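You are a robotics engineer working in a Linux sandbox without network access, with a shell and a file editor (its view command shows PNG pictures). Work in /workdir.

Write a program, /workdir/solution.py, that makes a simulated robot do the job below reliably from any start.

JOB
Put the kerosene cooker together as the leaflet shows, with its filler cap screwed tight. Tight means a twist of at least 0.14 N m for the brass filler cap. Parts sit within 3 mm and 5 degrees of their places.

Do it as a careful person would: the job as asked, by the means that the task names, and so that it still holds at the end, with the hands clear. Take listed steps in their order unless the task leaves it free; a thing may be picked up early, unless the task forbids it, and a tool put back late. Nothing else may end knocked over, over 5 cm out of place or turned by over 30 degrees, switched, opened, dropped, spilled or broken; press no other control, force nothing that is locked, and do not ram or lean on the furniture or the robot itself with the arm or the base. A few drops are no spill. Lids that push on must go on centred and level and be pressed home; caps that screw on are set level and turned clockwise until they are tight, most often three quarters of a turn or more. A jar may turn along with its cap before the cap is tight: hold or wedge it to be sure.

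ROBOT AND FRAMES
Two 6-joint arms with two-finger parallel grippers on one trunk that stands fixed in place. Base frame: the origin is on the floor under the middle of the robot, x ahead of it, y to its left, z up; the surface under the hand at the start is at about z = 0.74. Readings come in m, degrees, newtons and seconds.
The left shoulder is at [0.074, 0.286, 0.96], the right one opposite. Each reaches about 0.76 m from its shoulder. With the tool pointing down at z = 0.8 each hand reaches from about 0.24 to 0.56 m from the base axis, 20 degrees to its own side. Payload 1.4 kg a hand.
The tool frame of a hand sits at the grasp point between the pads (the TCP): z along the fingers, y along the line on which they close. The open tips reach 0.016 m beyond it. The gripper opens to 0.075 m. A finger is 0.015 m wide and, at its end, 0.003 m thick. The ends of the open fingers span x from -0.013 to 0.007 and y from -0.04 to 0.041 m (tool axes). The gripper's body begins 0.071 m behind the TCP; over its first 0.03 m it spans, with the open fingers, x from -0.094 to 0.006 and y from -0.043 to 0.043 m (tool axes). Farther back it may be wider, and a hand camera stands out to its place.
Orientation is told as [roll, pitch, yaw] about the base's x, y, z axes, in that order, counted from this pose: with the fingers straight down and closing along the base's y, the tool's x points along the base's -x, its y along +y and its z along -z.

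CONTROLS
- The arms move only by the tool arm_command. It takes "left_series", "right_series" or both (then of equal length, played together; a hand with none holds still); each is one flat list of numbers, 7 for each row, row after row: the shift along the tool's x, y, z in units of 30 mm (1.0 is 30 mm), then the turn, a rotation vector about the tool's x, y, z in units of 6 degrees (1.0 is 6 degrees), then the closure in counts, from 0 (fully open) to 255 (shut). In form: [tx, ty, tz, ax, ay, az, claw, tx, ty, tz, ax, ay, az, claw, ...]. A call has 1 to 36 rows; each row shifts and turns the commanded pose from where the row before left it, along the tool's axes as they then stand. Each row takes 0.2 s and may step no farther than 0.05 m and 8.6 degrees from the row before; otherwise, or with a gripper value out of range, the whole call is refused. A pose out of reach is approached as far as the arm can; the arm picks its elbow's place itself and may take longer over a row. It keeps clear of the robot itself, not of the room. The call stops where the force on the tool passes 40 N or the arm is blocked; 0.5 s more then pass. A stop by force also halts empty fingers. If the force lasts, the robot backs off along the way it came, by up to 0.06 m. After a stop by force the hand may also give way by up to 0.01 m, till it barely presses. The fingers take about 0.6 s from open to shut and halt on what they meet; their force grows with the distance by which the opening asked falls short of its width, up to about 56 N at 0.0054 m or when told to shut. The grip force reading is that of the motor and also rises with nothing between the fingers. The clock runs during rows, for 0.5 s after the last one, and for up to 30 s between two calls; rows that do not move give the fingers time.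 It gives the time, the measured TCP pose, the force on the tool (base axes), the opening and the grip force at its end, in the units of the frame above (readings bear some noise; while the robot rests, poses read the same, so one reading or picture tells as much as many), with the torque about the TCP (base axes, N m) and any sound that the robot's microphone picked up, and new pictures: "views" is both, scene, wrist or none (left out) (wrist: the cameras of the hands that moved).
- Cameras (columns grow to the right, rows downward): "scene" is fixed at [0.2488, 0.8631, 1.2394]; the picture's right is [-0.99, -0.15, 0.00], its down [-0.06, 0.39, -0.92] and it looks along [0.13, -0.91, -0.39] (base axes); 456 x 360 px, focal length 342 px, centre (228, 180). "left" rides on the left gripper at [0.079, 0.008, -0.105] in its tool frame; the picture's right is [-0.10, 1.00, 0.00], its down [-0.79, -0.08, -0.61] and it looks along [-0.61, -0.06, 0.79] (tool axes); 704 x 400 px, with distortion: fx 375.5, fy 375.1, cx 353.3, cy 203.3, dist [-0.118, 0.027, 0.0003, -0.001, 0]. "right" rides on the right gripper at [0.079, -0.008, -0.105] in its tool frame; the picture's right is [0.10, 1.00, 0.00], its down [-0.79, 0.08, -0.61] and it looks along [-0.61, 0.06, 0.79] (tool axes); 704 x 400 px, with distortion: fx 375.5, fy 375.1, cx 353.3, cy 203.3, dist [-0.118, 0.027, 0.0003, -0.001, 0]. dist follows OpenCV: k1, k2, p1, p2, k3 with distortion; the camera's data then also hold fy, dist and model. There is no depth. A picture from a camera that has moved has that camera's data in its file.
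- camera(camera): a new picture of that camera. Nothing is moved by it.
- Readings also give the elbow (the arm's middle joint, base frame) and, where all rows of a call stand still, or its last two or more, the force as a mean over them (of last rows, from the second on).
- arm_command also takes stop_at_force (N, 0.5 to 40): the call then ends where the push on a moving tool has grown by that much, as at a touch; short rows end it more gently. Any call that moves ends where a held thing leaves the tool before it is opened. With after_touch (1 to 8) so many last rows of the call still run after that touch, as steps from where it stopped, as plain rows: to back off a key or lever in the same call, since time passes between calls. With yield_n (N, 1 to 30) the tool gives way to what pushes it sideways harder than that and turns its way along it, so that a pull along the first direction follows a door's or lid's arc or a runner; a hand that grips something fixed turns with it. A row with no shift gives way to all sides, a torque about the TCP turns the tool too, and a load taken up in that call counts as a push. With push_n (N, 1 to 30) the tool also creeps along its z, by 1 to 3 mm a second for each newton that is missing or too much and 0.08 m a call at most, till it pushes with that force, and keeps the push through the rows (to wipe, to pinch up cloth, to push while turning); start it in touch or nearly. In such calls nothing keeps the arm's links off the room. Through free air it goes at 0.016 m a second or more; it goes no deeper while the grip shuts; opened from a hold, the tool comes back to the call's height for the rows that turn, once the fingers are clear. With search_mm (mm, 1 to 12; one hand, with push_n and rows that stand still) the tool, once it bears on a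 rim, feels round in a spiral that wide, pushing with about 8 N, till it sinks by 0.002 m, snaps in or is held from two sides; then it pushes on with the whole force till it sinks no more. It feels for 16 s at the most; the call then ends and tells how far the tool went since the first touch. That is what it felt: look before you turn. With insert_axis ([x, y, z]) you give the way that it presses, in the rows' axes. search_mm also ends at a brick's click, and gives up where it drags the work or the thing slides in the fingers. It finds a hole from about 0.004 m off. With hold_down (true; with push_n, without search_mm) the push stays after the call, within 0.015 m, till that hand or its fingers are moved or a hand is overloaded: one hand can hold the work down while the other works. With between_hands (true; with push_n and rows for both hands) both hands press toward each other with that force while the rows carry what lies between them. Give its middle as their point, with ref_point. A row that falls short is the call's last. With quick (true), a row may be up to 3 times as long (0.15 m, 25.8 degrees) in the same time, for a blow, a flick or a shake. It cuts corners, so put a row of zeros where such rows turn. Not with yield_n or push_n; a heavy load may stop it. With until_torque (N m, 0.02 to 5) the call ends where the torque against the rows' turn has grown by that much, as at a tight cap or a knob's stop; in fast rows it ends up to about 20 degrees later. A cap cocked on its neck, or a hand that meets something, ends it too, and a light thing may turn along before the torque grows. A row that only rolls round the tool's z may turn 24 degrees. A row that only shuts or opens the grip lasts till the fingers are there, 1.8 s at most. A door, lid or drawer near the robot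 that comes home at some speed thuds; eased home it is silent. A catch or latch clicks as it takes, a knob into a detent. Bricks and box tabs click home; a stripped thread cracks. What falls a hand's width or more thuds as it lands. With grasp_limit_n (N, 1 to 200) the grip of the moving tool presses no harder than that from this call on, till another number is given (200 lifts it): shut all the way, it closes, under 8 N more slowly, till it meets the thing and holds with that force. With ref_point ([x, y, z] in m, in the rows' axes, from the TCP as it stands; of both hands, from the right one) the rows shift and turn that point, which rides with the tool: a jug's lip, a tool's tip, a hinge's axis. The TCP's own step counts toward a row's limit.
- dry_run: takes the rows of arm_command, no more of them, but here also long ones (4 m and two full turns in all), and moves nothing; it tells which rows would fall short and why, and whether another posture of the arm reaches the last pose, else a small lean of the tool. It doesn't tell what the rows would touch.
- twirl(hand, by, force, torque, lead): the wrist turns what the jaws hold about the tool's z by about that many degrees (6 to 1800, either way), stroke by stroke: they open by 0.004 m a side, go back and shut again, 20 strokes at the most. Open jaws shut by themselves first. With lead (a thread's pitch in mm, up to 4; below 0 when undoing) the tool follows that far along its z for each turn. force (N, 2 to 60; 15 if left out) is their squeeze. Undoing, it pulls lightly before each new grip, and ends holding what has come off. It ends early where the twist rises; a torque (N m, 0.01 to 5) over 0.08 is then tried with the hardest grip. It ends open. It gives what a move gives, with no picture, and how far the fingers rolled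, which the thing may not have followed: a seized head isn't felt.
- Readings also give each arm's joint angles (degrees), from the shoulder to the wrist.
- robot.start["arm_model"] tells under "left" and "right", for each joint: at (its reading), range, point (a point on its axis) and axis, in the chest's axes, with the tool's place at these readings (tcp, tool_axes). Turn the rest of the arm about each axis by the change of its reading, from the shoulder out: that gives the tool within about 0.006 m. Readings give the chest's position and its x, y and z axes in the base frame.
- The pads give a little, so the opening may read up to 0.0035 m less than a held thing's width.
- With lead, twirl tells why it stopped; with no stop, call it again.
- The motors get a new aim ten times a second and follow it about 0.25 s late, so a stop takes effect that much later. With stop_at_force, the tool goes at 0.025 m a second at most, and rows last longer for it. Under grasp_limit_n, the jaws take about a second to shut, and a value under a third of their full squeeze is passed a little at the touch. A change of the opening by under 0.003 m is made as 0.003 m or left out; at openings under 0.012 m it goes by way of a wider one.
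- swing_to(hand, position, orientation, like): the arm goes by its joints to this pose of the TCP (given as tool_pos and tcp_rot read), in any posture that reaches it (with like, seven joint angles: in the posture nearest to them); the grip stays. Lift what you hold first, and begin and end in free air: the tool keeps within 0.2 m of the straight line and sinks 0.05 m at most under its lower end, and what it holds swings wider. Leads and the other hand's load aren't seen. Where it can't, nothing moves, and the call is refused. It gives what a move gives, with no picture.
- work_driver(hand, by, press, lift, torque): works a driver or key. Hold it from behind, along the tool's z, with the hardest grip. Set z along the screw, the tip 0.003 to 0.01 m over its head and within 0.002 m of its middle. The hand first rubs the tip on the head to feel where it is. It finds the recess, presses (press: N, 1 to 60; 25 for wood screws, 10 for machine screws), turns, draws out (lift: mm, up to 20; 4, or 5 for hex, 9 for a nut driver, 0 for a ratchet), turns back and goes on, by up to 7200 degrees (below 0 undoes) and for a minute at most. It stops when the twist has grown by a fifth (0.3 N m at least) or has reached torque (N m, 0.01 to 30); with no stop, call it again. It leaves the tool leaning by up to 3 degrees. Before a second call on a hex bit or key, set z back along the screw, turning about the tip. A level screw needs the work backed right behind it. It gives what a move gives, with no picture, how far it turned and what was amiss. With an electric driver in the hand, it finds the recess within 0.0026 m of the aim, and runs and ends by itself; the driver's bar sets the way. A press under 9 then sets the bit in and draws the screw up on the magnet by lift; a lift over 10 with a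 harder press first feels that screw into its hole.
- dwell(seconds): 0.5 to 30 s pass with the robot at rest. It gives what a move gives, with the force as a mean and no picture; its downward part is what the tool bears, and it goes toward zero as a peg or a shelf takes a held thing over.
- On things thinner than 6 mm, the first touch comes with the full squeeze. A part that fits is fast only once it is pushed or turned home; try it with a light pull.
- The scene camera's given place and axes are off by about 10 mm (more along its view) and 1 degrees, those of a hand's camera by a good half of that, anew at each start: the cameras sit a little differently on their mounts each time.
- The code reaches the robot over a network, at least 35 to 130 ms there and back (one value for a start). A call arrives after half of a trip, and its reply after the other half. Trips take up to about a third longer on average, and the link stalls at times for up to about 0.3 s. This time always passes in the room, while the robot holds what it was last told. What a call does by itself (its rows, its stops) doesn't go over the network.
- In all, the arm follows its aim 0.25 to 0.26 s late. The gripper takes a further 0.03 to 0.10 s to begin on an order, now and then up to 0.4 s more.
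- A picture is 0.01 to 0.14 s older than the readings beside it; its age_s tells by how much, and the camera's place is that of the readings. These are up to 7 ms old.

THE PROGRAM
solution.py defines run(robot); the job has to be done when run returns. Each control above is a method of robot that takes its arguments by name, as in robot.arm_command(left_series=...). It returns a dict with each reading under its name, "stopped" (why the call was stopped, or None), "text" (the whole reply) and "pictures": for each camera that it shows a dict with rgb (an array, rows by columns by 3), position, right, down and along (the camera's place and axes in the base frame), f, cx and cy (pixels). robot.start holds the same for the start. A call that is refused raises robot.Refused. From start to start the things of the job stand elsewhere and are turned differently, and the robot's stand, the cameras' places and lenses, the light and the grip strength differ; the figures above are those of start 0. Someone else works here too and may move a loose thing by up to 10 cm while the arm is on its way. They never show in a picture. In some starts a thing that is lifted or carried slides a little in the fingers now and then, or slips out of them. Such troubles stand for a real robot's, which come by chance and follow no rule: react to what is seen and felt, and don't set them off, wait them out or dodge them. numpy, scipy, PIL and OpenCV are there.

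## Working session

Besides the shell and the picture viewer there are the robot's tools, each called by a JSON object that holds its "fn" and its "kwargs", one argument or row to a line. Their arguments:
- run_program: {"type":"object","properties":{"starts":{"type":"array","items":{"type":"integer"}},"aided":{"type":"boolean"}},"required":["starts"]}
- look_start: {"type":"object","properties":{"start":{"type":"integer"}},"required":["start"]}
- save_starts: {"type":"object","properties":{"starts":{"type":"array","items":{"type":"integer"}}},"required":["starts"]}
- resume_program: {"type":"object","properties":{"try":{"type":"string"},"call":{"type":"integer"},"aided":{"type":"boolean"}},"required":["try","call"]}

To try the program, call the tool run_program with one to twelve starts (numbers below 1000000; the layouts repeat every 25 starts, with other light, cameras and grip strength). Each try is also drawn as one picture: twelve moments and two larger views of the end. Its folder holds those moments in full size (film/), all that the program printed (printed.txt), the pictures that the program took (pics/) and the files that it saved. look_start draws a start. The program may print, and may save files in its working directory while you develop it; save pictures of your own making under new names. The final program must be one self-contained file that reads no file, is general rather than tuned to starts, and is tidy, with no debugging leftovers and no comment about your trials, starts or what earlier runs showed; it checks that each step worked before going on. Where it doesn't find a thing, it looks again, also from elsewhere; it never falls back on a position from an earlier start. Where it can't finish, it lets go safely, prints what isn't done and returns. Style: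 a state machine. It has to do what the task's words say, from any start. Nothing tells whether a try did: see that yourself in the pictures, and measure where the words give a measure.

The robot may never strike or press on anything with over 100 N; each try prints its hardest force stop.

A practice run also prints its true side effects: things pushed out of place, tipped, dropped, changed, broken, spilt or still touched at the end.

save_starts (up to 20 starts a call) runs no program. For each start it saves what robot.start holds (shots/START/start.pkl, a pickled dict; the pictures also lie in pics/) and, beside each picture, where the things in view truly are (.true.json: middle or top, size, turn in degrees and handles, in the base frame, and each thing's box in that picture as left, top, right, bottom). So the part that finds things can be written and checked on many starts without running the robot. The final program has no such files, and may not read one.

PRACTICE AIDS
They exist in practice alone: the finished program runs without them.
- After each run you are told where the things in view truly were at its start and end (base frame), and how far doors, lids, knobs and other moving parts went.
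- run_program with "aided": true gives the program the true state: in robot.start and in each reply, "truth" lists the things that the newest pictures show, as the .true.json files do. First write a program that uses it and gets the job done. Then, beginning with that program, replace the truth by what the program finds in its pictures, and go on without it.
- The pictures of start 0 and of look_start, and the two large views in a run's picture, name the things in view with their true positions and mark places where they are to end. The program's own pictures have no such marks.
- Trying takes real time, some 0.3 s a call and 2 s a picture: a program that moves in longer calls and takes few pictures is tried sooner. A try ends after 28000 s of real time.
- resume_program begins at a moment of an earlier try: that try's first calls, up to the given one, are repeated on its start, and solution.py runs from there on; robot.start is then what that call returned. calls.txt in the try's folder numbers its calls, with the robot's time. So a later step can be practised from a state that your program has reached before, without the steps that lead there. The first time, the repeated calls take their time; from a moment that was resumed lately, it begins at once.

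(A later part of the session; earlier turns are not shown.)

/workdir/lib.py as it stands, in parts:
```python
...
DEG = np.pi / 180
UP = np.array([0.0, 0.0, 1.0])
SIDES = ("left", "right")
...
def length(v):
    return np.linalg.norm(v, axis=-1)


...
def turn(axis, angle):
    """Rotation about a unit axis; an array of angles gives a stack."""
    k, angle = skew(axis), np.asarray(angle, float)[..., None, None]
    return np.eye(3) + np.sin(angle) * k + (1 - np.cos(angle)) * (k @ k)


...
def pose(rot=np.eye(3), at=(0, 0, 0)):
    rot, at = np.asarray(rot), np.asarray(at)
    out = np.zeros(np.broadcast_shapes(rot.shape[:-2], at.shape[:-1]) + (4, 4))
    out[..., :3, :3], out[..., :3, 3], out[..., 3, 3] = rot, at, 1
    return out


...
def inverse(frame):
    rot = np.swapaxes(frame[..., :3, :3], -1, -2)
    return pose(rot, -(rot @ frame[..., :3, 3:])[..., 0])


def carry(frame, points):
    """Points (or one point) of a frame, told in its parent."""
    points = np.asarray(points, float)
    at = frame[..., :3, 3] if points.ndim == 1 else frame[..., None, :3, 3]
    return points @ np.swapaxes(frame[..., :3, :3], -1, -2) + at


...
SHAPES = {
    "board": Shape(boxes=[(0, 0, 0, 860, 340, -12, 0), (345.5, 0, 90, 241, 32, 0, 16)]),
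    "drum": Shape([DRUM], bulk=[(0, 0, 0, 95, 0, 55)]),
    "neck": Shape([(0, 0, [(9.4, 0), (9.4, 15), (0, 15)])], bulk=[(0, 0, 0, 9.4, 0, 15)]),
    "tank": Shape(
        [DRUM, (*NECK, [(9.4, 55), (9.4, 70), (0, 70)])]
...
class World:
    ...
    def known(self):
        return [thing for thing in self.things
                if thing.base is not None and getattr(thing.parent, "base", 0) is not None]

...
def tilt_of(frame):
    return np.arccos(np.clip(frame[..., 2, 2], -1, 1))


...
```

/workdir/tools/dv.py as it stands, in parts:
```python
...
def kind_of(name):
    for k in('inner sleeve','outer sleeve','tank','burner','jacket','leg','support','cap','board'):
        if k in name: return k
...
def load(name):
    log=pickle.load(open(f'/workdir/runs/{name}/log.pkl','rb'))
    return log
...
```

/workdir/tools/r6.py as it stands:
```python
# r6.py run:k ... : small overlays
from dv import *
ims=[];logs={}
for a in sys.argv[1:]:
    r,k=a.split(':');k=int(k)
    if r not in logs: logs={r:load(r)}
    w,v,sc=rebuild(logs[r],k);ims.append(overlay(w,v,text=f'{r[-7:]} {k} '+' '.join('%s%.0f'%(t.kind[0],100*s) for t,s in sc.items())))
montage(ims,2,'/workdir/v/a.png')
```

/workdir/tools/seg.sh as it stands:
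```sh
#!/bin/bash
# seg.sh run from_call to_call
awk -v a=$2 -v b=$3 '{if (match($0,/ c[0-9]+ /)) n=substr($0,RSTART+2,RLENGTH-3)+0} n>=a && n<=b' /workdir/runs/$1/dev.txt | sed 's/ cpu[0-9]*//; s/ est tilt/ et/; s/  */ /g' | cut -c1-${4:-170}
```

```bash
cd /workdir && tools/seg.sh 023_start18 541 600 170
```

```text
 p155 c541 r w0.0 t48 b73 b62 j57 LEG43 off 0.3 0.1 0.1 | true [-55. 55. 130.] tilt 0 yaw -46.0 err [0.2 0.1 0.6] et 0.1
approach [leg] c541 t1330 left q[-21.3 17.5 95.7 13. 84.2 0.2]
 p156 c546 r w28.1 b73 l22 s43 LEG17 | true [345. -2. 75.] tilt 0 yaw -90.0 err [0.9 1.1 0.7] et 0.2
 p157 c549 r w0.0 t49 b56 l63 l45 s47 LEG43 | true [345. -2. 75.] tilt 0 yaw -90.0 err [1. 1. 0.6] et 0.1
 p158 c552 r w28.1 b74 LEG9 l22 s44 | true [345. -2. 75.] tilt 0 yaw -90.0 err [1. 1. 0.6] et 0.1
 p159 c555 r w28.1 b69 LEG31 l23 s50 l27 | true [345. -2. 75.] tilt 0 yaw -90.0 err [1. 1. 0.7] et 0.1
pick [leg] c559 t1377 right q[ 3.8 10. 125.6 -2.8 91. 2.2]
 p160 c560 r w28.1 b66 LEG7 l27 s51 l37 | true [345. -2. 75.] tilt 0 yaw -90.0 err [1.1 1. 0.7] et 0.1
 p161 c564 r w11.9 b70 s49 l33 LEG36 | true [346. -2. 104.] tilt 0 yaw -90.0 err [-2.3 -0.2 0.3] et 0.9
carry_over [leg] c564 t1385 right q[ 3.8 6.9 121.9 3.9 91.2 2.2]
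 p162 c567 r w11.9 i51 o43 j47 l34 LEG50 off 10.1 49.7 1.3 | true [ 62. 61. 180.] tilt 1 yaw -61.0 err [ 0.6 -1.6 0.2] et 1.3
 p163 c572 l w0.0 t27 b57 b13 i28 o24 j38 l21 l16 l26 s30 LEG26 off 1.6 21.8 0.4 | true [ 52. 57. 152.] tilt 0 yaw -60.0 err [ 1.9 -1.6 0.3] et 0.4
 p164 c576 l w0.0 t51 b77 b27 j47 l26 l20 off 1.4 21.6 0.3 | true [ 52. 57. 151.] tilt 0 yaw -60.0 err [ 2.1 -1.7 1.1] et 0.3
 p165 c581 l w0.0 t38 b67 c49 b28 i26 o33 j40 l46 s32 LEG23 off 1.2 21.4 0.3 | true [ 52. 57. 151.] tilt 0 yaw -60.0 err [ 2.2 -1.9 0.9] et 0.3
align [leg] c581 t1428 right q[33.5 38.2 66.2 28.3 90.4 2.7]
 p166 c585 r w11.9 i43 o45 j47 l21 LEG52 off 0.6 17.4 0.4 | true [ 53. 58. 148.] tilt 0 yaw -60.0 err [ 2.1 -3. -0.1] et 0.4
 p167 c586 l w0.0 t38 b68 c49 b35 i23 o31 j37 l43 s30 LEG20 off 0.6 17.4 0.4 | true [ 53. 58. 148.] tilt 0 yaw -60.0 err [ 2.1 -3. -0.1] et 0.4
 p168 c590 r w11.9 i41 o49 j48 l23 LEG53 off 1.7 20.5 0.3 | true [ 52. 58. 151.] tilt 0 yaw -60.0 err [ 1.7 -2.7 -0. ] et 0.3
 p169 c591 l w0.0 t38 b67 c49 b35 i22 o37 j39 l44 s30 LEG24 off 1.7 20.5 0.2 | true [ 52. 58. 151.] tilt 0 yaw -60.0 err [ 1.8 -2.8 0. ] et 0.2
 p170 c594 l w0.0 t27 b51 c37 b46 j51 l35 l16 s25 LEG29 off 2.0 20.2 0.3 | true [ 52. 58. 151.] tilt 0 yaw -60.0 err [ 1.6 -3.3 -0.3] et 0.3
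 p171 c598 l w0.0 t41 b74 b52 j43 s30 off 2.0 19.9 0.3 | true [ 52. 58. 150.] tilt 0 yaw -60.0 err [ 1.7 -3.5 0.4] et 0.3
```

```bash
cd /workdir && tools/seg.sh 023_start18 600 700 150 | cut -c1-150; cd tools; export OMP_NUM_THREADS=1; python3 r7.py 023_start18:158:8 023_start18:163 023_start18:165 023_start18:166 023_start18:170 023_start18:185 023_start18:211 023_start18:212
```

```text
 p172 c602 l w0.0 t39 b58 j47 l22 l24 s28 LEG25 off 2.1 19.8 0.3 | true [ 52. 58. 150.] tilt 0 yaw -60.0 err [ 1.7 -3.6 0.3] et 0.3
 p173 c606 r w11.9 i38 o45 j47 l28 LEG52 off 2.4 24.4 0.5 | true [ 53. 60. 155.] tilt 1 yaw -60.0 err [ 1.6 -3.1 -0.1] et 0.5
 p174 c607 l w0.0 t43 b59 j48 l24 l29 s28 LEG30 off 7.0 24.6 1.3 | true [ 53. 60. 155.] tilt 1 yaw -60.0 err [-0.1 0.1 0.1] et 1.3
 p175 c611 r w11.9 i34 o48 j44 l27 LEG56 off 1.3 23.1 0.2 | true [ 55. 56. 153.] tilt 0 yaw -60.0 err [0.1 0.1 0.6] et 0.2
 p176 c612 l w0.0 t42 b58 j51 l24 LEG20 l25 s31 off 1.3 23.1 0.2 | true [ 55. 56. 153.] tilt 0 yaw -60.0 err [0.1 0.2 0.6] et 0.2
 p177 c615 l w0.0 t43 b56 j38 l21 s34 LEG34 off 1.2 22.7 0.1 | true [ 55. 56. 153.] tilt 0 yaw -60.0 err [-0.1 0.2 0.2] et 0.1
 p178 c619 l w0.0 t38 b73 c56 b43 i26 o38 j51 l22 LEG40 off 39.3 34.6 10.6 | true [ 55. 56. 153.] tilt 0 yaw -60.0 err [-13.5 21.4 10.8] et 10.6
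 p179 c622 r w11.9 t51 b83 i48 o46 j48 l28 LEG29 off 0.7 18.1 0.1 | true [ 69. 31. 142.] tilt 11 yaw -60.0 err [-14.3 23.8 6.6] et 0.1
 p180 c623 l w0.0 t38 b73 c56 b41 i25 o38 j51 l23 LEG18 off 0.7 18.0 0.1 | true [ 69. 31. 142.] tilt 11 yaw -60.0 err [-14.3 23.8 6.5] et 0.1
 p181 c627 r w11.9 t57 b76 i43 o48 j43 l26 LEG30 off 5.2 16.2 5.3 | true [ 71. 33. 145.] tilt 11 yaw -60.0 err [-17. 34. 1.4] et 5.3
 p182 c628 l w0.0 t37 b74 c56 b38 i23 o39 j50 l20 LEG7 off 5.2 16.2 5.3 | true [ 71. 33. 145.] tilt 11 yaw -60.0 err [-16.9 34. 1.4] et 5.3
lower [leg] c628 t1542 right q[32. 43.9 53.3 45.7 87.6 3.5]
 p183 c632 r w11.9 t33 b80 b57 o51 j52 l26 LEG24 off 2.8 2.5 0.4 | true [ 72. 24. 128.] tilt 5 yaw -60.0 err [-16.4 33.4 5. ] et 0.4
 p184 c633 l w0.0 t37 b74 c55 b37 i20 o40 j50 l19 LEG7 off 2.8 2.5 0.4 | true [ 72. 24. 128.] tilt 5 yaw -60.0 err [-16.4 33.4 5. ] et 0.4
 p185 c636 r w11.9 t34 b76 b61 o42 j52 l26 LEG39 off 24.9 -3.6 8.2 | true [ 72. 24. 128.] tilt 5 yaw -60.0 err [-21.7 44.7 -1.9] et 8.2
 p186 c637 l w0.0 t37 b74 c55 b41 i19 o40 j50 l20 LEG-4 off 24.9 -3.6 8.2 | true [ 72. 24. 128.] tilt 5 yaw -60.0 err [-21.7 44.7 -1.9] et 8.2
 p187 c639 r w11.9 t27 b72 b51 i47 o50 j48 l33 LEG49 off 13.5 19.8 6.5 | true [ 77. 12. 164.] tilt 13 yaw -60.0 err [-19.5 38.6 -14.1] et 6.5
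 p188 c640 l w0.0 t40 b73 c56 b38 i20 o33 j51 l22 LEG-1 off 13.5 19.8 6.5 | true [ 77. 12. 164.] tilt 13 yaw -60.0 err [-19.5 38.6 -14.1] et 6.5
align [leg] c640 t1570 right q[33.6 42.1 51.1 52.3 89.7 3.6]
 p189 c644 r w11.9 t54 b80 i41 o53 j52 l27 LEG46 off 0.6 19.3 0.2 | true [ 75. 15. 159.] tilt 7 yaw -60.0 err [-20.3 39.8 -9.2] et 0.2
 p190 c645 l w0.0 t39 b75 c57 b37 i24 o40 j51 l20 LEG2 off 0.6 19.3 0.2 | true [ 75. 15. 159.] tilt 7 yaw -60.0 err [-20.3 39.8 -9.2] et 0.2
 p191 c649 r w11.9 t56 b83 i39 o51 j52 l21 LEG43 off 0.5 17.6 0.4 | true [ 75. 15. 157.] tilt 6 yaw -60.0 err [-20.1 40. -8.9] et 0.4
 p192 c650 l w0.0 t38 b74 c58 b38 i23 o40 j53 l23 LEG3 off 0.5 17.6 0.4 | true [ 75. 15. 157.] tilt 6 yaw -60.0 err [-20.1 40. -8.9] et 0.4
 p193 c654 l w0.0 t43 b60 b49 i22 o35 j43 l39 l26 s31 LEG3 off 0.8 17.9 0.4 | true [ 75. 16. 157.] tilt 6 yaw -60.0 err [-20.4 38.9 -8.6] et 0.4
 p194 c657 l w0.0 t27 b53 b67 j44 l37 l19 s32 LEG4 off 0.7 18.0 0.3 | true [ 75. 16. 158.] tilt 6 yaw -60.0 err [-20.5 39. -9.5] et 0.3
 p195 c660 l w0.0 t32 b62 b39 i22 o36 j41 l41 l37 s32 LEG1 off 0.7 18.2 0.3 | true [ 75. 16. 158.] tilt 6 yaw -60.0 err [-20.4 38.9 -9.3] et 0.3
 p196 c662 r w11.9 t57 b81 i37 o52 j51 l28 LEG43 off 0.2 18.0 0.4 | true [ 75. 16. 157.] tilt 6 yaw -60.0 err [-20.5 39.4 -8.5] et 0.4
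 p197 c663 l w0.0 t35 b61 b39 i24 o35 j43 l41 LEG-0 l32 s32 off 0.2 18.0 0.4 | true [ 75. 16. 157.] tilt 6 yaw -60.0 err [-20.5 39.4 -8.5] et 0.4
 p198 c667 r w11.9 t49 b83 i38 o53 j52 l24 LEG42 off 1.3 18.6 0.2 | true [ 74. 17. 158.] tilt 5 yaw -60.0 err [-20.1 39.1 -8.9] et 0.2
 p199 c668 l w0.0 t36 b60 b36 i24 o38 j43 l46 LEG1 l33 s34 off 1.3 18.6 0.2 | true [ 74. 17. 158.] tilt 5 yaw -60.0 err [-20.1 39.1 -8.9] et 0.2
 p200 c672 l w0.0 t40 b73 c46 b40 j52 l13 LEG1 l-8 s29 off 1.4 18.1 0.2 | true [ 74. 17. 158.] tilt 5 yaw -60.0 err [-20.3 38.5 -9.4] et 0.2
 p201 c678 l w0.0 b54 j51 l22 l26 LEG1 off 1.3 17.9 0.2 | true [ 74. 17. 157.] tilt 5 yaw -60.0 err [-20.2 38.5 -8.6] et 0.2
 p202 c681 l w0.0 t39 b57 b50 i27 o26 j38 l36 LEG-1 l21 s29 off 1.3 17.8 0.2 | true [ 74. 17. 157.] tilt 5 yaw -60.0 err [-20.2 38.5 -8.7] et 0.2
 p203 c685 r w11.9 t47 b84 b53 i37 o48 j53 l30 LEG41 off 0.8 13.5 0.3 | true [ 76. 15. 153.] tilt 5 yaw -60.0 err [-20.3 40.3 -9. ] et 0.3
 p204 c686 l w0.0 t39 b55 b55 i19 o35 j37 l38 LEG-0 l18 s28 off 0.8 13.5 0.3 | true [ 76. 15. 153.] tilt 5 yaw -60.0 err [-20.3 40.3 -9. ] et 0.3
 p205 c690 r w11.9 t48 b85 i32 o49 j53 l23 LEG41 off 0.1 18.1 0.3 | true [ 75. 16. 157.] tilt 5 yaw -60.0 err [-20. 39.5 -8.4] et 0.3
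 p206 c691 l w0.0 t36 b58 b53 i25 o30 j38 l36 LEG4 l22 s31 off 0.1 18.1 0.2 | true [ 75. 16. 157.] tilt 5 yaw -60.0 err [-20. 39.5 -8.4] et 0.2
lower [leg] c691 t1695 right q[33.7 31.8 72.7 33.1 90.3 3.5]
 p207 c695 r w11.9 t40 b77 b57 o44 j55 l25 LEG44 off 14.9 -12.8 2.9 | true [ 82. 6. 128.] tilt 8 yaw -60.0 err [-20.2 40.2 -10.4] et 2.9
 p208 c696 l w0.0 t36 b56 b52 i29 o35 j35 l40 LEG-2 l18 s30 off 14.9 -12.8 2.9 | true [ 82. 6. 129.] tilt 8 yaw -60.0 err [-20.2 40.2 -11.4] et 2.9
 p209 c699 r w11.9 t40 b75 b55 o50 j55 l24 LEG46 off 15.6 -13.5 3.1 | true [ 82. 6. 128.] tilt 8 yaw -60.0 err [-19.8 39.8 -11.1] et 3.1
 p210 c700 l w0.0 t36 b56 b55 i19 o35 j35 l39 LEG-1 l19 s31 off 15.6 -13.5 3.1 | true [ 82. 6. 128.] tilt 8 yaw -60.0 err [-19.8 39.8 -11.1] et 3.1
```

View /workdir/v/a.png

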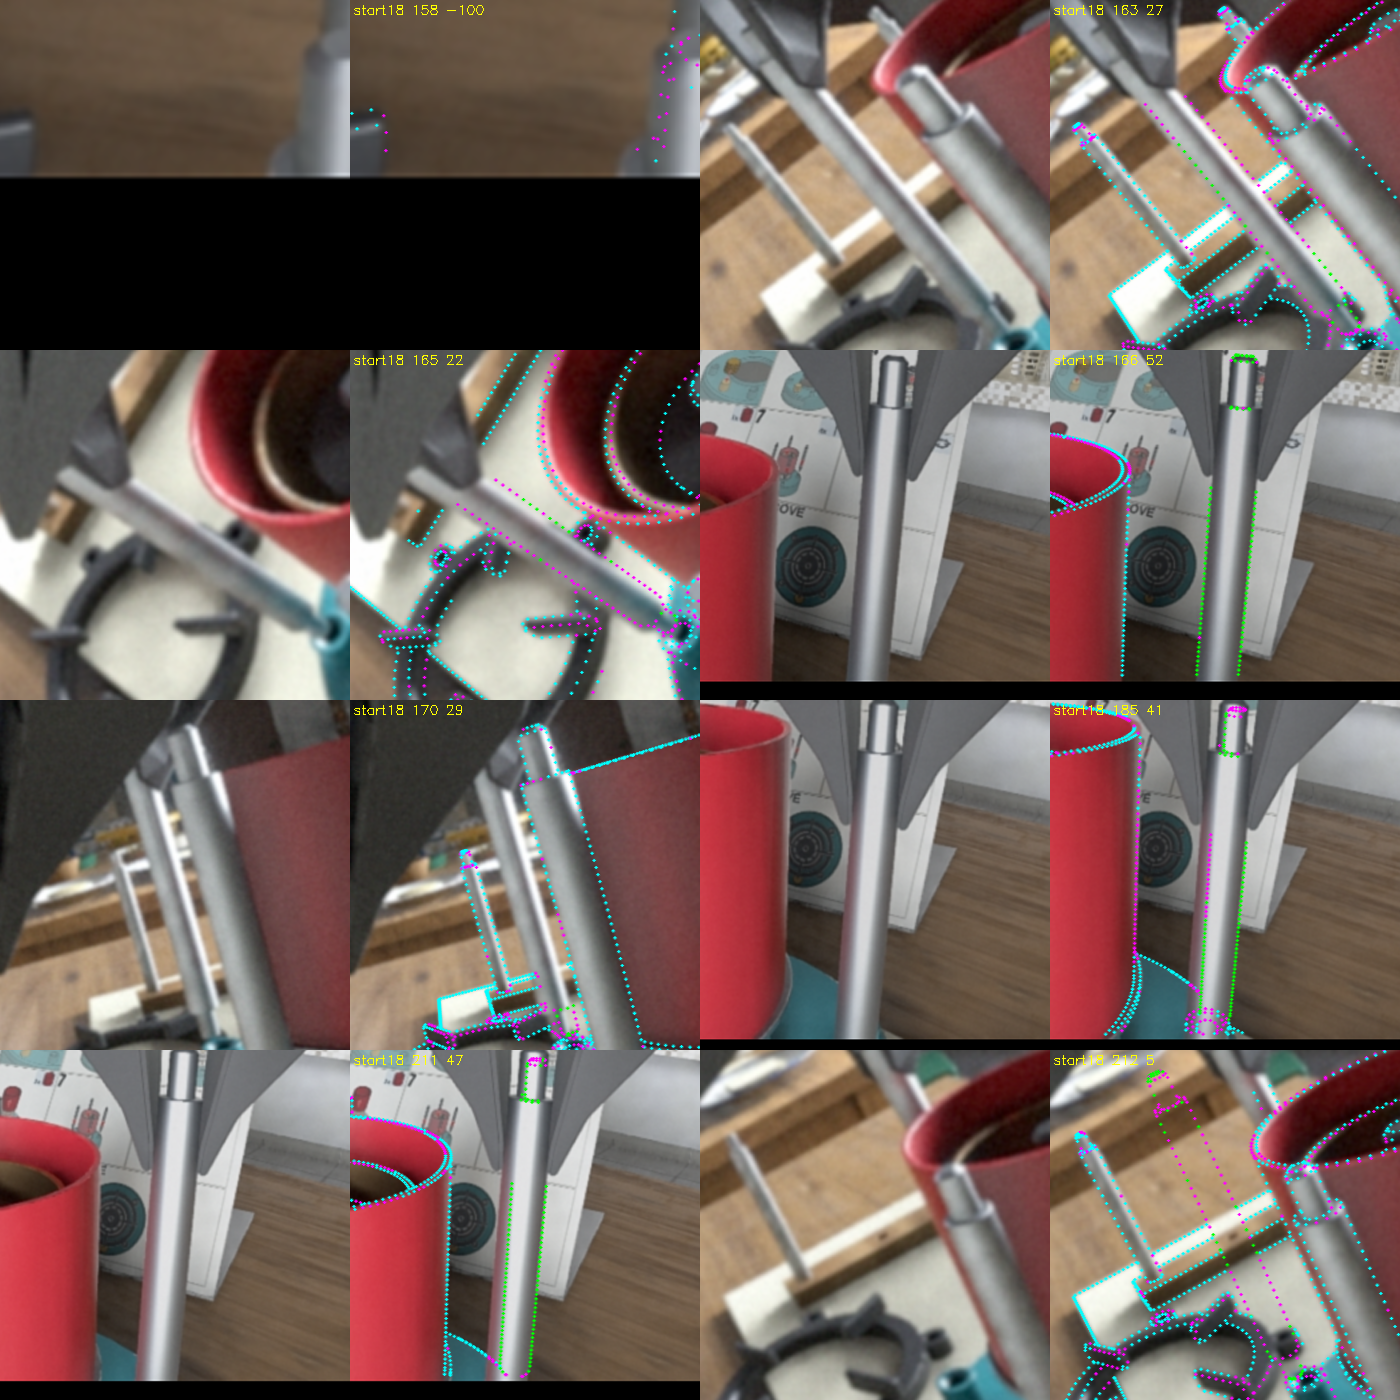

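```bash
cd /workdir/tools && cat > s3.py <<'EOF'
# true middle of held things in the tool's frame (by the filter's tool pose), change since the pick
from dv import *
np.set_printoptions(precision=0)
for name in sys.argv[1:]:
    log=load(name);out=[];seq=[];tank=None
    for k,p in enumerate(log['pics']):
        for t in p['truth'] or []:
            if 'tank' in t['name']: tank=pose(turn(UP,t['yaw']*DEG),[*t['centre'][:2],.752])
        now=[(i,kd,b,par) for i,(kd,b,par) in enumerate(p['pre'][2]) if par in SIDES]
        if now and k+1<len(log['pics']):
            i,kd,b,side=now[0];nxt=log['pics'][k+1]['pre'][2][i]
            if nxt[2]!=side or not any(kind_of(t['name'])==kd for t in p['truth']): continue
            fr=p['frames'];known=[j for j,x in enumerate(p['pre'][2]) if x[1] is not None]
            F=fr[known.index(i)][1];T=F@inverse(nxt[1]);C=fr[0][1]@inverse(tank)
            if not seq: b0=b
            guess=carry(T@b0,(0,0,SHAPES[kd].height/2))
            t=min([t for t in p['truth'] if kind_of(t['name'])==kd],key=lambda t:length(carry(C,t['centre'])-guess))
            d=(carry(C,t['centre'])-guess)@T[:3,:3];seq.append((k,kd,d*1e3,t['tilt']-tilt_of(T@b0)/DEG))
        elif seq:
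            D=np.array([s[2] for s in seq[1:]] or [np.zeros(3)]);m=np.median(D[-3:],0)
            out.append(f"{seq[0][1][:3]}{seq[0][0]}{m}{np.median([s[3] for s in seq[-3:]]):.0f}"+'*'*int(length(m)>3.5));seq=[]
    print(name[4:],*out)
EOF
export OMP_NUM_THREADS=1; python3 s3.py 020_start17 021_start{0,1,2,10,14,18} 023_start{18,3,4,7,11,5} | sed 's/\.//g; s/  */ /g; s/\[ /[/g; s/-0/0/g'
```

```text
start17 cap17[0 -1 1]0 bur49[1 0 0]0 inn65[-1 0 0]-1 out79[0 1 -1]-1 jac91[-1 0 -1]-2 leg105[-1 1 2]0 leg124[1 -1 0]0 leg148[0 0 1]0 leg160[1 2 1]0 sup186[0 3 -2]-7*
start0 cap17[-1 1 0]0 bur46[-1 0 1]0 inn61[-1 2 1]0 out73[2 0 -1]-1 jac87[2 -1 -1]0 leg105[1 -2 0]0 leg127[1 -1 1]0 leg143[0 1 1]0 leg157[0 1 1]0 sup171[0 1 0]0
start1 cap18[0 0 0]-1 cap31[0 -1 0]0 bur63[0 1 1]0 inn77[-1 0 1]-1 out121[-1 1 1]-1 jac149[1 -1 -1]1 leg174[-1 0 1]0 leg191[0 1 0]0 leg220[-1 2 0]-1 leg232[0 -1 0]0 sup247[0 0 0]0
start2 cap17[0 -1 2]0 bur58[-1 1 -1]-1 inn72[0 1 -2]1 out87[-2 1 -1]-2 jac101[1 -1 -2]-1 leg138[0 0 0]0 leg241[-1 1 1]1 leg287[-3 1 1]-3 leg301[0 -2 1]0 leg317[0 0 1]0 leg330[0 -1 0]-1 sup342[0 3 -1]-1
start10 cap17[1 1 -1]-1 bur49[-1 0 1]0 inn62[-1 0 1]-1 out78[0 0 1]-1 jac90[-1 2 1]0 leg123[0 -1 0]0 leg137[0 0 0]-1 leg197[0 0 0]-1 leg221[0 0 1]0 sup234[0 -1 2]0
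start14 cap17[-1 1 1]0 bur54[0 0 0]0 inn67[-1 -1 0]0 out82[-2 1 0]-1 jac98[0 0 0]-1 leg120[-1 -1 1]-1 leg138[0 1 0]0 leg157[0 -2 0]0 leg171[0 0 0]0 sup195[0 -1 0]-1
start18 cap17[1 -1 -2]1 bur62[-1 0 0]0 inn81[0 0 1]0 out93[2 1 -1]-1 jac111[-1 2 3]-3* leg143[1 -1 0]0 leg167[0 1 1]0 leg181[-1 -1 1]-1
start18 cap17[0 -1 1]3 bur65[0 0 0]0 inn82[0 -1 1]0 out96[2 1 -1]0 jac129[2 1 6]-2* leg147[-2 0 1]0 leg161[-1 0 1]0 leg440[-1 1 1]-1 leg454[-1 -1 1]0 leg466[1 0 0]0 sup487[0 0 0]0
start3 cap17[1 1 -1]0 bur58[0 1 0]0 inn79[-1 1 1]-1 out93[-3 1 2]-5* jac111[-1 0 3]-2 leg123[15 -1 18]-9* leg207[0 1 2]0 leg222[-1 -2 0]0 leg235[0 0 0]-1 sup249[2 -1 5]-3*
start4 cap17[-1 -1 0]-1 bur49[0 0 0]0 inn63[1 0 3]-1 out81[-1 1 1]-4 jac95[1 -1 0]0 leg115[1 -2 4]-1* leg133[1 2 0]-1 leg146[-2 3 2]-1 leg160[5 1 13]-1* sup181[1 0 -1]0
start7 cap18[0 -2 0]0 bur49[-1 -1 0]0 inn64[-1 0 1]0 out78[0 0 1]0 jac92[0 0 0]-1 leg106[-1 0 1]0 leg134[0 1 1]1 leg148[0 -2 0]0 leg160[0 0 1]0 sup172[-1 0 1]0
start11 cap20[-1 0 0]0 bur46[0 0 1]0 inn65[0 -3 1]-1 out77[1 0 1]-4 jac91[0 -1 0]-1 leg103[0 0 1]0 leg115[-1 1 0]0 leg130[1 -1 0]0 leg144[-1 -1 8]-1* sup157[2 0 4]-2*
start5 cap17[0 1 0]0 bur54[1 0 6]0* inn78[-1 -4 4]-4* out90[-3 0 1]-4 jac104[1 -1 1]-1 leg116[0 0 0]0 leg129[0 2 1]0 leg141[1 1 0]0 leg153[0 0 1]0 sup165[1 1 0]0
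```

```bash
cd /workdir/tools && cat > s4.py <<'EOF'
# course of the true downward slide of held things
from dv import *
np.set_printoptions(precision=0)
for name in sys.argv[1:]:
    log=load(name);out=[];seq=[];tank=None
    T_={int(l.split()[0]):float(l.split()[1]) for l in open(f'/workdir/runs/{name}/calls.txt') if l[0].isdigit()}
    for k,p in enumerate(log['pics']):
        for t in p['truth'] or []:
            if 'tank' in t['name']: tank=pose(turn(UP,t['yaw']*DEG),[*t['centre'][:2],.752])
        now=[(i,kd,b,par) for i,(kd,b,par) in enumerate(p['pre'][2]) if par in SIDES]
        if now and k+1<len(log['pics']):
            i,kd,b,side=now[0];nxt=log['pics'][k+1]['pre'][2][i]
            if nxt[2]!=side or not any(kind_of(t['name'])==kd for t in p['truth']): continue
            fr=p['frames'];known=[j for j,x in enumerate(p['pre'][2]) if x[1] is not None]
            F=fr[known.index(i)][1];T=F@inverse(nxt[1]);C=fr[0][1]@inverse(tank)
            if not seq: b0=b;t0=T_[p['call']]
            guess=carry(T@b0,(0,0,SHAPES[kd].height/2))
            t=min([t for t in p['truth'] if kind_of(t['name'])==kd],key=lambda t:length(carry(C,t['centre'])-guess))
            d=(carry(C,t['centre'])-guess)@(T@b0)[:3,:3];seq.append((k,kd,-d[2]*1e3,T_[p['call']]-t0))
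        elif seq:
            if max(s[2] for s in seq)>2.5:
                last=-9;o=[]
                for s in seq:
                    if abs(s[2]-last)>1.8: o.append(f'{s[3]:.0f}s:{s[2]:.0f}');last=s[2]
                out.append(f"{seq[0][1][:3]}{seq[0][0]} "+' '.join(o[:9])+f' (end {seq[-1][3]:.0f}s)')
            seq=[]
    print(name[4:],*out,sep='\n    ')
EOF
export OMP_NUM_THREADS=1; python3 s4.py 021_start18 023_start{18,3,4,11,5}; cd ..; tools/seg.sh 023_start3 395 500 150 | cut -c1-150 | head -50
```

```text
start18
    jac111 0s:0 73s:3 (end 113s)
start18
    jac129 0s:-0 53s:6 (end 88s)
start3
    leg123 0s:22 (end 441s)
    sup249 0s:-0 10s:5 (end 59s)
start4
    inn63 0s:0 8s:3 (end 64s)
    leg115 0s:3 (end 77s)
    leg160 0s:13 (end 85s)
start11
    inn65 0s:3 44s:1 (end 54s)
    leg144 0s:8 (end 49s)
    sup157 0s:-1 8s:4 (end 49s)
start5
    bur54 0s:1 49s:5 (end 84s)
pick [outer sleeve] c395 t1006 left q[ 6.3 41.2 87.3 12.1 86.8 -5.3]
 p92 c396 l w14.8 b78 OUT32 j50 | true [263.9 492.1 37. ] tilt 0 yaw -83.0 err [1.7 1.4 0.6] et 0.9
 p93 c400 l w2.1 b78 j52 OUT44 | true [260.9 492.4 59. ] tilt 1 yaw -83.0 err [0.6 1.1 0.9] et 0.8
carry_over [outer sleeve] c400 t1014 left q[ 6.4 39.3 84.8 17.4 87. -5.2]
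 p94 c404 l w2.0 b75 l42 l39 s39 OUT50 off 7.1 99.7 2.5 | true [ 5.3 2.5 235. ] tilt 3 yaw -151.0 err [-0.6 0.9 0.8] et 2.5
 p95 c410 r w0.0 t41 b53 c53 b39 i34 OUT20 j62 l39 l22 l22 s32 off 1.8 85.2 0.2 | true [ 2.7 -3.3 221. ] tilt 3 yaw -152.0 err [-0.8 2.9 0.3] et 0.2
 p96 c413 r w0.0 t56 b72 b44 i36 OUT32 j49 l29 l6 s41 l47 off 2.7 86.7 0.2 | true [ 2.7 -3.3 221. ] tilt 3 yaw -152.0 err [-0.2 2.5 1.8] et 0.2
 p97 c417 r w0.0 t34 b68 c49 b42 i39 OUT50 j45 l25 l15 l1 l8 s28 off 6.8 85.8 3.4 | true [ 2.7 -3.3 221. ] tilt 3 yaw -152.0 err [0.8 0.2 0.9] et 3.4
align [outer sleeve] c417 t1054 left q[-56.8 37. 49.6 55.5 91. -1.3]
 p98 c425 l w1.8 t50 b64 c23 b58 i58 OUT43 l43 l42 l8 s42 off 2.6 8.2 0.9 | true [ 0.1 1. 144. ] tilt 0 yaw -152.0 err [-1. 0.9 0.3] et 0.9
 p99 c426 r w0.0 t32 b67 c46 b43 OUT33 j39 l29 l16 l2 l3 s28 off 2.0 8.4 0.8 | true [ 0.1 1. 144. ] tilt 0 yaw -152.0 err [-0.6 0.5 0.5] et 0.8
 p100 c430 l w1.8 t40 b66 c29 b58 i51 OUT44 l42 l38 l7 s43 off 1.5 13.2 0.3 | true [ 2. -0.2 149. ] tilt 1 yaw -152.0 err [-0.7 -0.1 0.3] et 0.3
 p101 c431 r w0.0 t34 b70 c45 b44 OUT39 j42 l29 l16 l1 l6 s29 off 1.9 13.4 0.5 | true [ 2. -0.2 149. ] tilt 1 yaw -152.0 err [-0.5 -0.4 0.5] et 0.5
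 p102 c435 l w1.8 t48 b63 c25 b59 i59 OUT44 l44 l42 l7 s43 off 0.4 9.1 0.1 | true [ 1. -0.1 145. ] tilt 0 yaw -152.0 err [-0.9 0.4 0.2] et 0.1
 p103 c436 r w0.0 t34 b72 c45 b44 OUT34 j46 l22 l16 l6 l6 s31 off 0.3 9.1 0.0 | true [ 1. -0.1 145. ] tilt 0 yaw -152.0 err [-0.8 0.2 0.2] et 0.0
lower [outer sleeve] c436 t1108 left q[-57. 37.1 65.7 42.7 90.8 -1.4]
 p104 c440 l w1.8 t51 b66 c24 b52 i57 OUT43 l41 l39 l9 s44 off 2.3 0.9 0.5 | true [ -0.9 1.1 137. ] tilt 0 yaw -152.0 err [-0.4 0.4 -0. ] et 0.5
 p105 c441 r w0.0 t33 b70 c46 b47 OUT38 j42 l24 l15 l-2 l6 s32 off 2.1 1.0 0.4 | true [ -0.9 1.1 137. ] tilt 0 yaw -152.0 err [-0.4 0.3 0.1] et 0.4
release [outer sleeve] c441 t1119 left q[-57.2 37.4 66.8 41.8 90.7 -1.7]
check [outer sleeve] c444 t1127 left q[-57.3 38.2 59. 49. 90.6 -1.8]
 p106 c445 l w14.8 t39 b65 c32 b55 i56 l43 l38 l26 s40 OUT44 off 2.8 -0.4 0.6 | true [ -0.9 1.1 136. ] tilt 0 yaw -152.0 err [-0.8 0.5 -0.3] et 0.6
 p107 c446 r w0.0 t34 b74 c45 b47 i25 OUT39 j41 l26 l18 l1 l4 s31 off 2.1 -0.4 0.4 | true [ -0.9 1.1 136. ] tilt 0 yaw -152.0 err [-0.5 0.1 -0.3] et 0
approach [jacket] c446 t1127 left q[-57.2 38.1 59.2 48.8 90.6 -1.7]
 p108 c451 l w14.8 b79 JAC45 | true [213. 361.7 45. ] tilt 0 yaw 168.0 err [1.1 1.8 1. ] et 0.2
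 p109 c454 l w14.8 b76 JAC55 | true [213. 361.7 45. ] tilt 0 yaw 168.0 err [0.9 1.3 1. ] et 0.1
pick [jacket] c457 t1160 left q[ 2. 30.2 101.8 9. 92.3 3.7]
 p110 c458 l w14.8 b77 JAC50 | true [213. 361.7 45. ] tilt 0 yaw 168.0 err [0.9 1.2 1.1] et 0.1
 p111 c462 l w2.1 b75 JAC52 | true [214. 361.6 77. ] tilt 2 yaw 167.0 err [1.2 0. 1.4] et 1.6
carry_over [jacket] c462 t1167 left q[ 1.9 27.3 98.7 14.5 92.5 3.6]
 p112 c466 l w1.5 l34 s35 JAC57 off 5.3 107.9 2.6 | true [ 3.4 3.7 252. ] tilt 3 yaw 130.0 err [-1.2 0.2 -0.2] et 2.6
 p113 c471 r w0.0 t44 b55 c54 b44 i2 o33 JAC54 l43 l23 l11 l7 s30 off 1.4 86.3 0.1 | true [ -1.1 -0.9 230. ] tilt 0 yaw 130.0 err [ 0.7 -0.6 0.3] et 0
align [jacket] c471 t1189 left q[-49.4 35.3 48.4 59.2 85. -6.3]
 p114 c477 l w1.5 t53 b65 i37 o40 JAC53 l42 s37 off 1.4 10.9 0.4 | true [ -0.9 1.1 155. ] tilt 0 yaw 131.0 err [-0.1 -0.4 -0.1] et 0.4
 p115 c478 r w0.0 t40 b57 c53 b48 o32 JAC53 l43 l26 l13 l6 s31 off 1.0 11.0 0.3 | true [ 0.1 1. 155. ] tilt 0 yaw 131.0 err [-0.9 -0.7 -0.1] et 0.3
lower [jacket] c478 t1210 left q[-49.5 31.1 72.6 39.3 84.9 -6.5]
 p116 c482 l w1.5 t61 b66 i52 o37 JAC51 l45 s39 off 2.6 0.2 0.5 | true [ 0.2 2. 144. ] tilt 0 yaw 130.0 err [-0.8 0.1 0.2] et 0.5
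 p117 c483 r w0.0 t41 b55 c54 b55 i30 o42 JAC51 l40 l25 l9 l6 s31 off 2.3 0.2 0.4 | true [ 0.2 2. 144. ] tilt 0 yaw 130.0 err [-0.7 -0. 0.2] et 0.4
release [jacket] c483 t1221 left q[-49.3 30.9 75.3 36.7 84.9 -6.1]
check [jacket] c486 t1229 left q[-49.3 31.3 68.1 44. 84.9 -6. ]
 p118 c487 l w14.6 t57 b66 i61 o39 l42 l22 l18 l36 s37 JAC51 off 2.2 -0.4 0.6 | true [ 0.2 2. 144. ] tilt 0 yaw 130.0 err [-0.8 -0.3 -0.4] et 0.6
 p119 c488 r w0.0 t43 b56 c54 b52 i23 o39 JAC50 l38 l21 l10 l6 s33 off 2.2 -0.1 0.5 | true [ 0.2 2. 144. ] tilt 0 yaw 130.0 err [-0.8 -0.2 -0.1] et 0.
approach [leg] c488 t1229 left q[-49.3 31.3 68.3 43.9 85. -5.9]
 p120 c492 r w28.0 t45 b58 l26 s34 j49 LEG33 | true [ 85.2 -164.8 75. ] tilt 0 yaw -90.0 err [-0.4 -0.7 0.7] et 0.2
 p121 c494 r w28.0 t44 b61 b60 j36 LEG32 l18 s35 | true [ 85.2 -164.8 75. ] tilt 0 yaw -90.0 err [-0.3 -0.6 0.7] et 0.3
pick [leg] c497 t1263 right q[ 3.1 35.5 78.7 55.1 90.5 2.9]
 p122 c498 r w28.0 t40 b63 LEG43 l22 s37 b25 l17 | true [ 85.2 -164.8 75. ] tilt 0 yaw -90.0 err [-0.3 -0.5 0.7] et 0.3
```

```bash
cd /workdir; tools/seg.sh 023_start3 497 600 150 | cut -c1-150 | head -32;  tools/seg.sh 023_start3 895 905 200; tools/seg.sh 023_start4 570 600 150 | head -12; cd tools;  export OMP_NUM_THREADS=1; python3 r6.py 023_start3:122 023_start3:123 023_start4:160 023_start11:144
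```

```text
pick [leg] c497 t1263 right q[ 3.1 35.5 78.7 55.1 90.5 2.9]
 p122 c498 r w28.0 t40 b63 LEG43 l22 s37 b25 l17 | true [ 85.2 -164.8 75. ] tilt 0 yaw -90.0 err [-0.3 -0.5 0.7] et 0.3
 p123 c502 r w6.7 t44 b63 b43 j54 l7 s34 LEG42 off 112.3 -33.1 0.3 | true [ 84.2 -164.7 79. ] tilt 0 yaw -98.0 err [-7. -0.7 18.4] et 0.3
carry_over [leg] c502 t1271 right q[ 3.3 34.7 74.1 60.4 90.6 2.7]
 p124 c506 r w6.7 t35 b63 b21 i37 o34 j38 l32 s31 LEG40 off 8.5 39.3 1.6 | true [ 62.5 -55.8 151. ] tilt 1 yaw -77.0 err [-0.9 -0.6 18.7] et 1.6
 p125 c512 l w0.0 t30 b54 b40 j41 l25 s41 LEG37 off 0.3 23.4 1.6 | true [ 57.6 -54.3 137. ] tilt 2 yaw -77.0 err [-0.6 -0.7 16.9] et 1.6
 p126 c516 l w0.0 t37 b66 b54 i49 o43 j46 l16 l13 LEG39 l33 s43 off 0.2 23.2 1.8 | true [ 57.6 -54.3 137. ] tilt 2 yaw -77.0 err [-0.1 -0.4 16.7] et 1
align [leg] c516 t1302 right q[19.1 33.8 62.4 75.3 89.5 -2.4]
 p127 c520 r w6.7 t30 b63 b41 i36 o34 j35 LEG41 l30 s36 off 1.3 18.0 0.5 | true [ 55.6 -54.1 131. ] tilt 0 yaw -77.0 err [-1.1 -0.4 17.5] et 0.5
 p128 c521 l w0.0 t36 b68 b53 i50 o44 j47 l14 l14 LEG35 l34 s44 off 0.7 17.4 0.2 | true [ 55.6 -54.1 131. ] tilt 0 yaw -77.0 err [-0.6 -0.3 16.9] et 0
lower [leg] c521 t1313 right q[19.1 30.7 68.4 70.9 89.5 -2.2]
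 p129 c525 r w6.7 t32 b64 b40 i37 o35 j36 LEG33 l30 s36 off 0.5 16.0 1.1 | true [ 54.5 -55. 130. ] tilt 1 yaw -77.0 err [-0.4 -0.2 16.5] et 1.1
 p130 c526 l w0.0 t36 b68 b54 i48 o45 j48 l13 l16 LEG34 l34 s47 off 0.2 15.7 1.0 | true [ 54.5 -55. 130. ] tilt 1 yaw -77.0 err [-0.5 -0.2 16.2] et 1.
 p131 c529 r w6.7 t34 b64 b48 i32 o37 j35 LEG34 l30 s35 off 0.4 15.7 0.8 | true [ 54.5 -55. 130. ] tilt 1 yaw -77.0 err [-0.8 -0.3 16.2] et 0.8
 p132 c530 l w0.0 t36 b68 b54 i47 o48 j47 l16 l16 LEG32 l34 s44 off 0.3 15.1 1.0 | true [ 54.5 -55. 130. ] tilt 1 yaw -77.0 err [-0.5 -0.2 15.5] et 1.
 p133 c532 r w6.7 t26 b63 b38 i36 o35 j37 l36 s38 LEG35 off 6.2 18.3 1.8 | true [ 55.5 -55.1 135. ] tilt 0 yaw -77.0 err [-4. -1.3 13.8] et 1.8
 p134 c533 l w0.0 t36 b65 b56 i48 o44 j48 l14 l18 LEG6 l34 s39 off 6.2 18.3 1.8 | true [ 55.5 -55.1 135. ] tilt 0 yaw -77.0 err [-4. -1.3 13.8] et 1.8
align [leg] c533 t1336 right q[18.9 29.8 69.1 70.4 89.5 -2.7]
 p135 c537 r w6.7 t35 b64 b37 i33 o34 j35 LEG40 l33 s39 off 5.3 16.3 1.0 | true [ 55.5 -55.1 133. ] tilt 0 yaw -78.0 err [-4.1 -1.6 13.8] et 1.0
 p136 c538 l w0.0 t36 b64 b58 i51 o49 j48 l14 l16 LEG4 l35 s46 off 5.3 16.3 1.0 | true [ 55.5 -55.1 133. ] tilt 0 yaw -78.0 err [-4.1 -1.6 13.8] et 1.
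 p137 c542 r w6.7 t28 b64 b23 i38 o38 j38 LEG37 l32 s38 off 0.7 19.8 0.3 | true [ 57.6 -54.3 137. ] tilt 1 yaw -79.0 err [-1.5 -0.7 13.3] et 0.3
 p138 c543 l w0.0 t36 b67 b57 i52 o48 j48 l11 l20 LEG42 l36 s44 off 1.0 16.8 1.1 | true [ 57.6 -54.3 137. ] tilt 1 yaw -79.0 err [-0.2 -0.3 10.3] et 1
lower [leg] c543 t1361 right q[18.9 27.8 71.7 67.1 89.3 -2.5]
 p139 c547 r w6.7 t26 b66 i40 o36 j36 LEG41 l31 s37 off 5.6 10.9 1.4 | true [ 56.6 -54.2 131. ] tilt 1 yaw -80.0 err [ 2.2 0.2 10.3] et 1.4
 p140 c548 l w0.0 t38 b66 b55 i51 o47 j48 l12 l15 LEG35 l36 s47 off 2.7 11.5 0.4 | true [ 56.6 -54.2 131. ] tilt 1 yaw -80.0 err [ 0.7 -0.2 11. ] et 0
 p141 c551 r w6.7 t23 b65 i32 o38 j36 LEG44 l33 s36 off 2.6 11.4 0.3 | true [ 56.6 -54.2 131. ] tilt 1 yaw -80.0 err [ 0.8 -0.3 10.9] et 0.3
 p142 c552 l w0.0 t36 b68 b56 i48 o51 j49 l17 l21 LEG43 l36 s49 off 1.0 11.6 0.8 | true [ 56.6 -54.2 131. ] tilt 1 yaw -80.0 err [ 0.4 -0.4 11.1] et 0
 p143 c554 r w6.7 t26 b66 i38 o36 j39 l31 s36 LEG40 off 7.9 18.8 2.7 | true [ 56.6 -54.2 137. ] tilt 0 yaw -79.0 err [ 2.7 0.4 12.2] et 2.7
 p144 c555 l w0.0 t36 b67 b56 i49 o52 j49 l13 l17 LEG8 l36 s44 off 7.9 18.8 2.7 | true [ 56.6 -54.2 137. ] tilt 0 yaw -79.0 err [ 2.7 0.4 12.2] et 2.7
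 p145 c559 l w0.0 t40 b57 c33 b57 j53 l38 LEG32 off 4.6 20.3 2.0 | true [ 56.6 -54.2 137. ] tilt 0 yaw -79.0 err [ 0.1 0.3 13.8] et 2.0
 p146 c562 l w0.0 t27 b56 b46 j38 LEG19 l34 s41 off 4.5 20.4 2.0 | true [ 56.6 -54.2 138. ] tilt 1 yaw -79.0 err [-0.1 0.4 12.9] et 2.0
 p147 c565 l w0.0 t34 b65 b57 i52 o49 j47 l17 LEG30 l35 s43 off 4.8 20.6 2.1 | true [ 56.6 -54.2 138. ] tilt 1 yaw -79.0 err [ 0.1 0.4 13.1] et 2.1
 p259 c897 l w0.0 t40 b64 b51 o44 j38 l13 l13 l41 SUP38 l47 off 0.4 -1.0 0.5 | true [ -2. 0.2 202. ] tilt 0 yaw 95.0 err [-0.6 -0.6 0. ] et 0.5
 p260 c901 r w0.0 t34 b74 c54 b49 i32 o38 j36 l16 l38 l20 SUP35 l47 off 0.7 -0.9 0.5 | true [ -2. 0.2 202. ] tilt 0 yaw 95.0 err [-0.6 -0.4 0.1] et 0.5
finish [support] c901 t2172 right q[ 2.6 6.2 82.1 67.4 79.6 -53.8]
 p158 c570 r w28.6 t48 b62 b61 j42 l28 LEG46 s46 | true [346.2 0.1 75. ] tilt 0 yaw -91.0 err [0.9 2.8 0.5] et 0.1
pick [leg] c572 t1438 right q[ 5.7 16.5 107.8 36.4 86.4 -6.1]
 p159 c573 r w28.6 t46 b62 b55 j39 l32 LEG49 s47 | true [346.2 0.1 75. ] tilt 0 yaw -91.0 err [0.8 3. 0.5] et 0.1
 p160 c577 r w11.5 t47 b60 b71 j48 l25 s45 LEG45 | true [344.2 -1. 91. ] tilt 0 yaw -87.0 err [ 2.5 0.3 12.4] et 1.2
carry_over [leg] c577 t1446 right q[ 5.8 14.8 103. 43. 86.4 -5.9]
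 p161 c580 r w11.5 t39 b75 c49 b57 o54 j54 l24 l37 l46 LEG45 off 10.5 45.8 5.0 | true [ 52.9 -52.2 166. ] tilt 2 yaw -58.0 err [ 0.6 1.1 10. ] et 5.0
 p162 c584 l w0.0 t44 b51 b68 o31 j56 l32 l7 l38 s45 LEG35 off 2.1 23.1 1.6 | true [ 55. -56.1 144. ] tilt 2 yaw -58.0 err [0.3 1.4 9.5] et 1.6
 p163 c588 l w0.0 t43 b61 c48 b78 o33 j58 l27 LEG35 l51 s50 off 2.2 23.8 1.7 | true [ 55. -56.1 145. ] tilt 2 yaw -58.0 err [-0.1 0.7 9.3] et 1.7
align [leg] c590 t1478 right q[45.8 39.8 53.2 70.2 90.3 4. ]
 p164 c592 r w11.5 t45 b75 c58 b61 o40 j57 l26 l35 LEG45 l45 s48 off 1.8 17.5 0.8 | true [ 54. -56.1 139. ] tilt 0 yaw -58.0 err [1.3 0.1 9. ] et 0.8
 p165 c593 l w0.0 t46 b51 b65 o31 j53 l34 l11 LEG33 l38 s46 off 0.7 17.1 0.6 | true [ 54. -56.1 139. ] tilt 0 yaw -58.0 err [0.6 0.7 8.6] et 0.6
lower [leg] c593 t1482 right q[45.6 36.7 60. 64.9 90.2 4.1]
```

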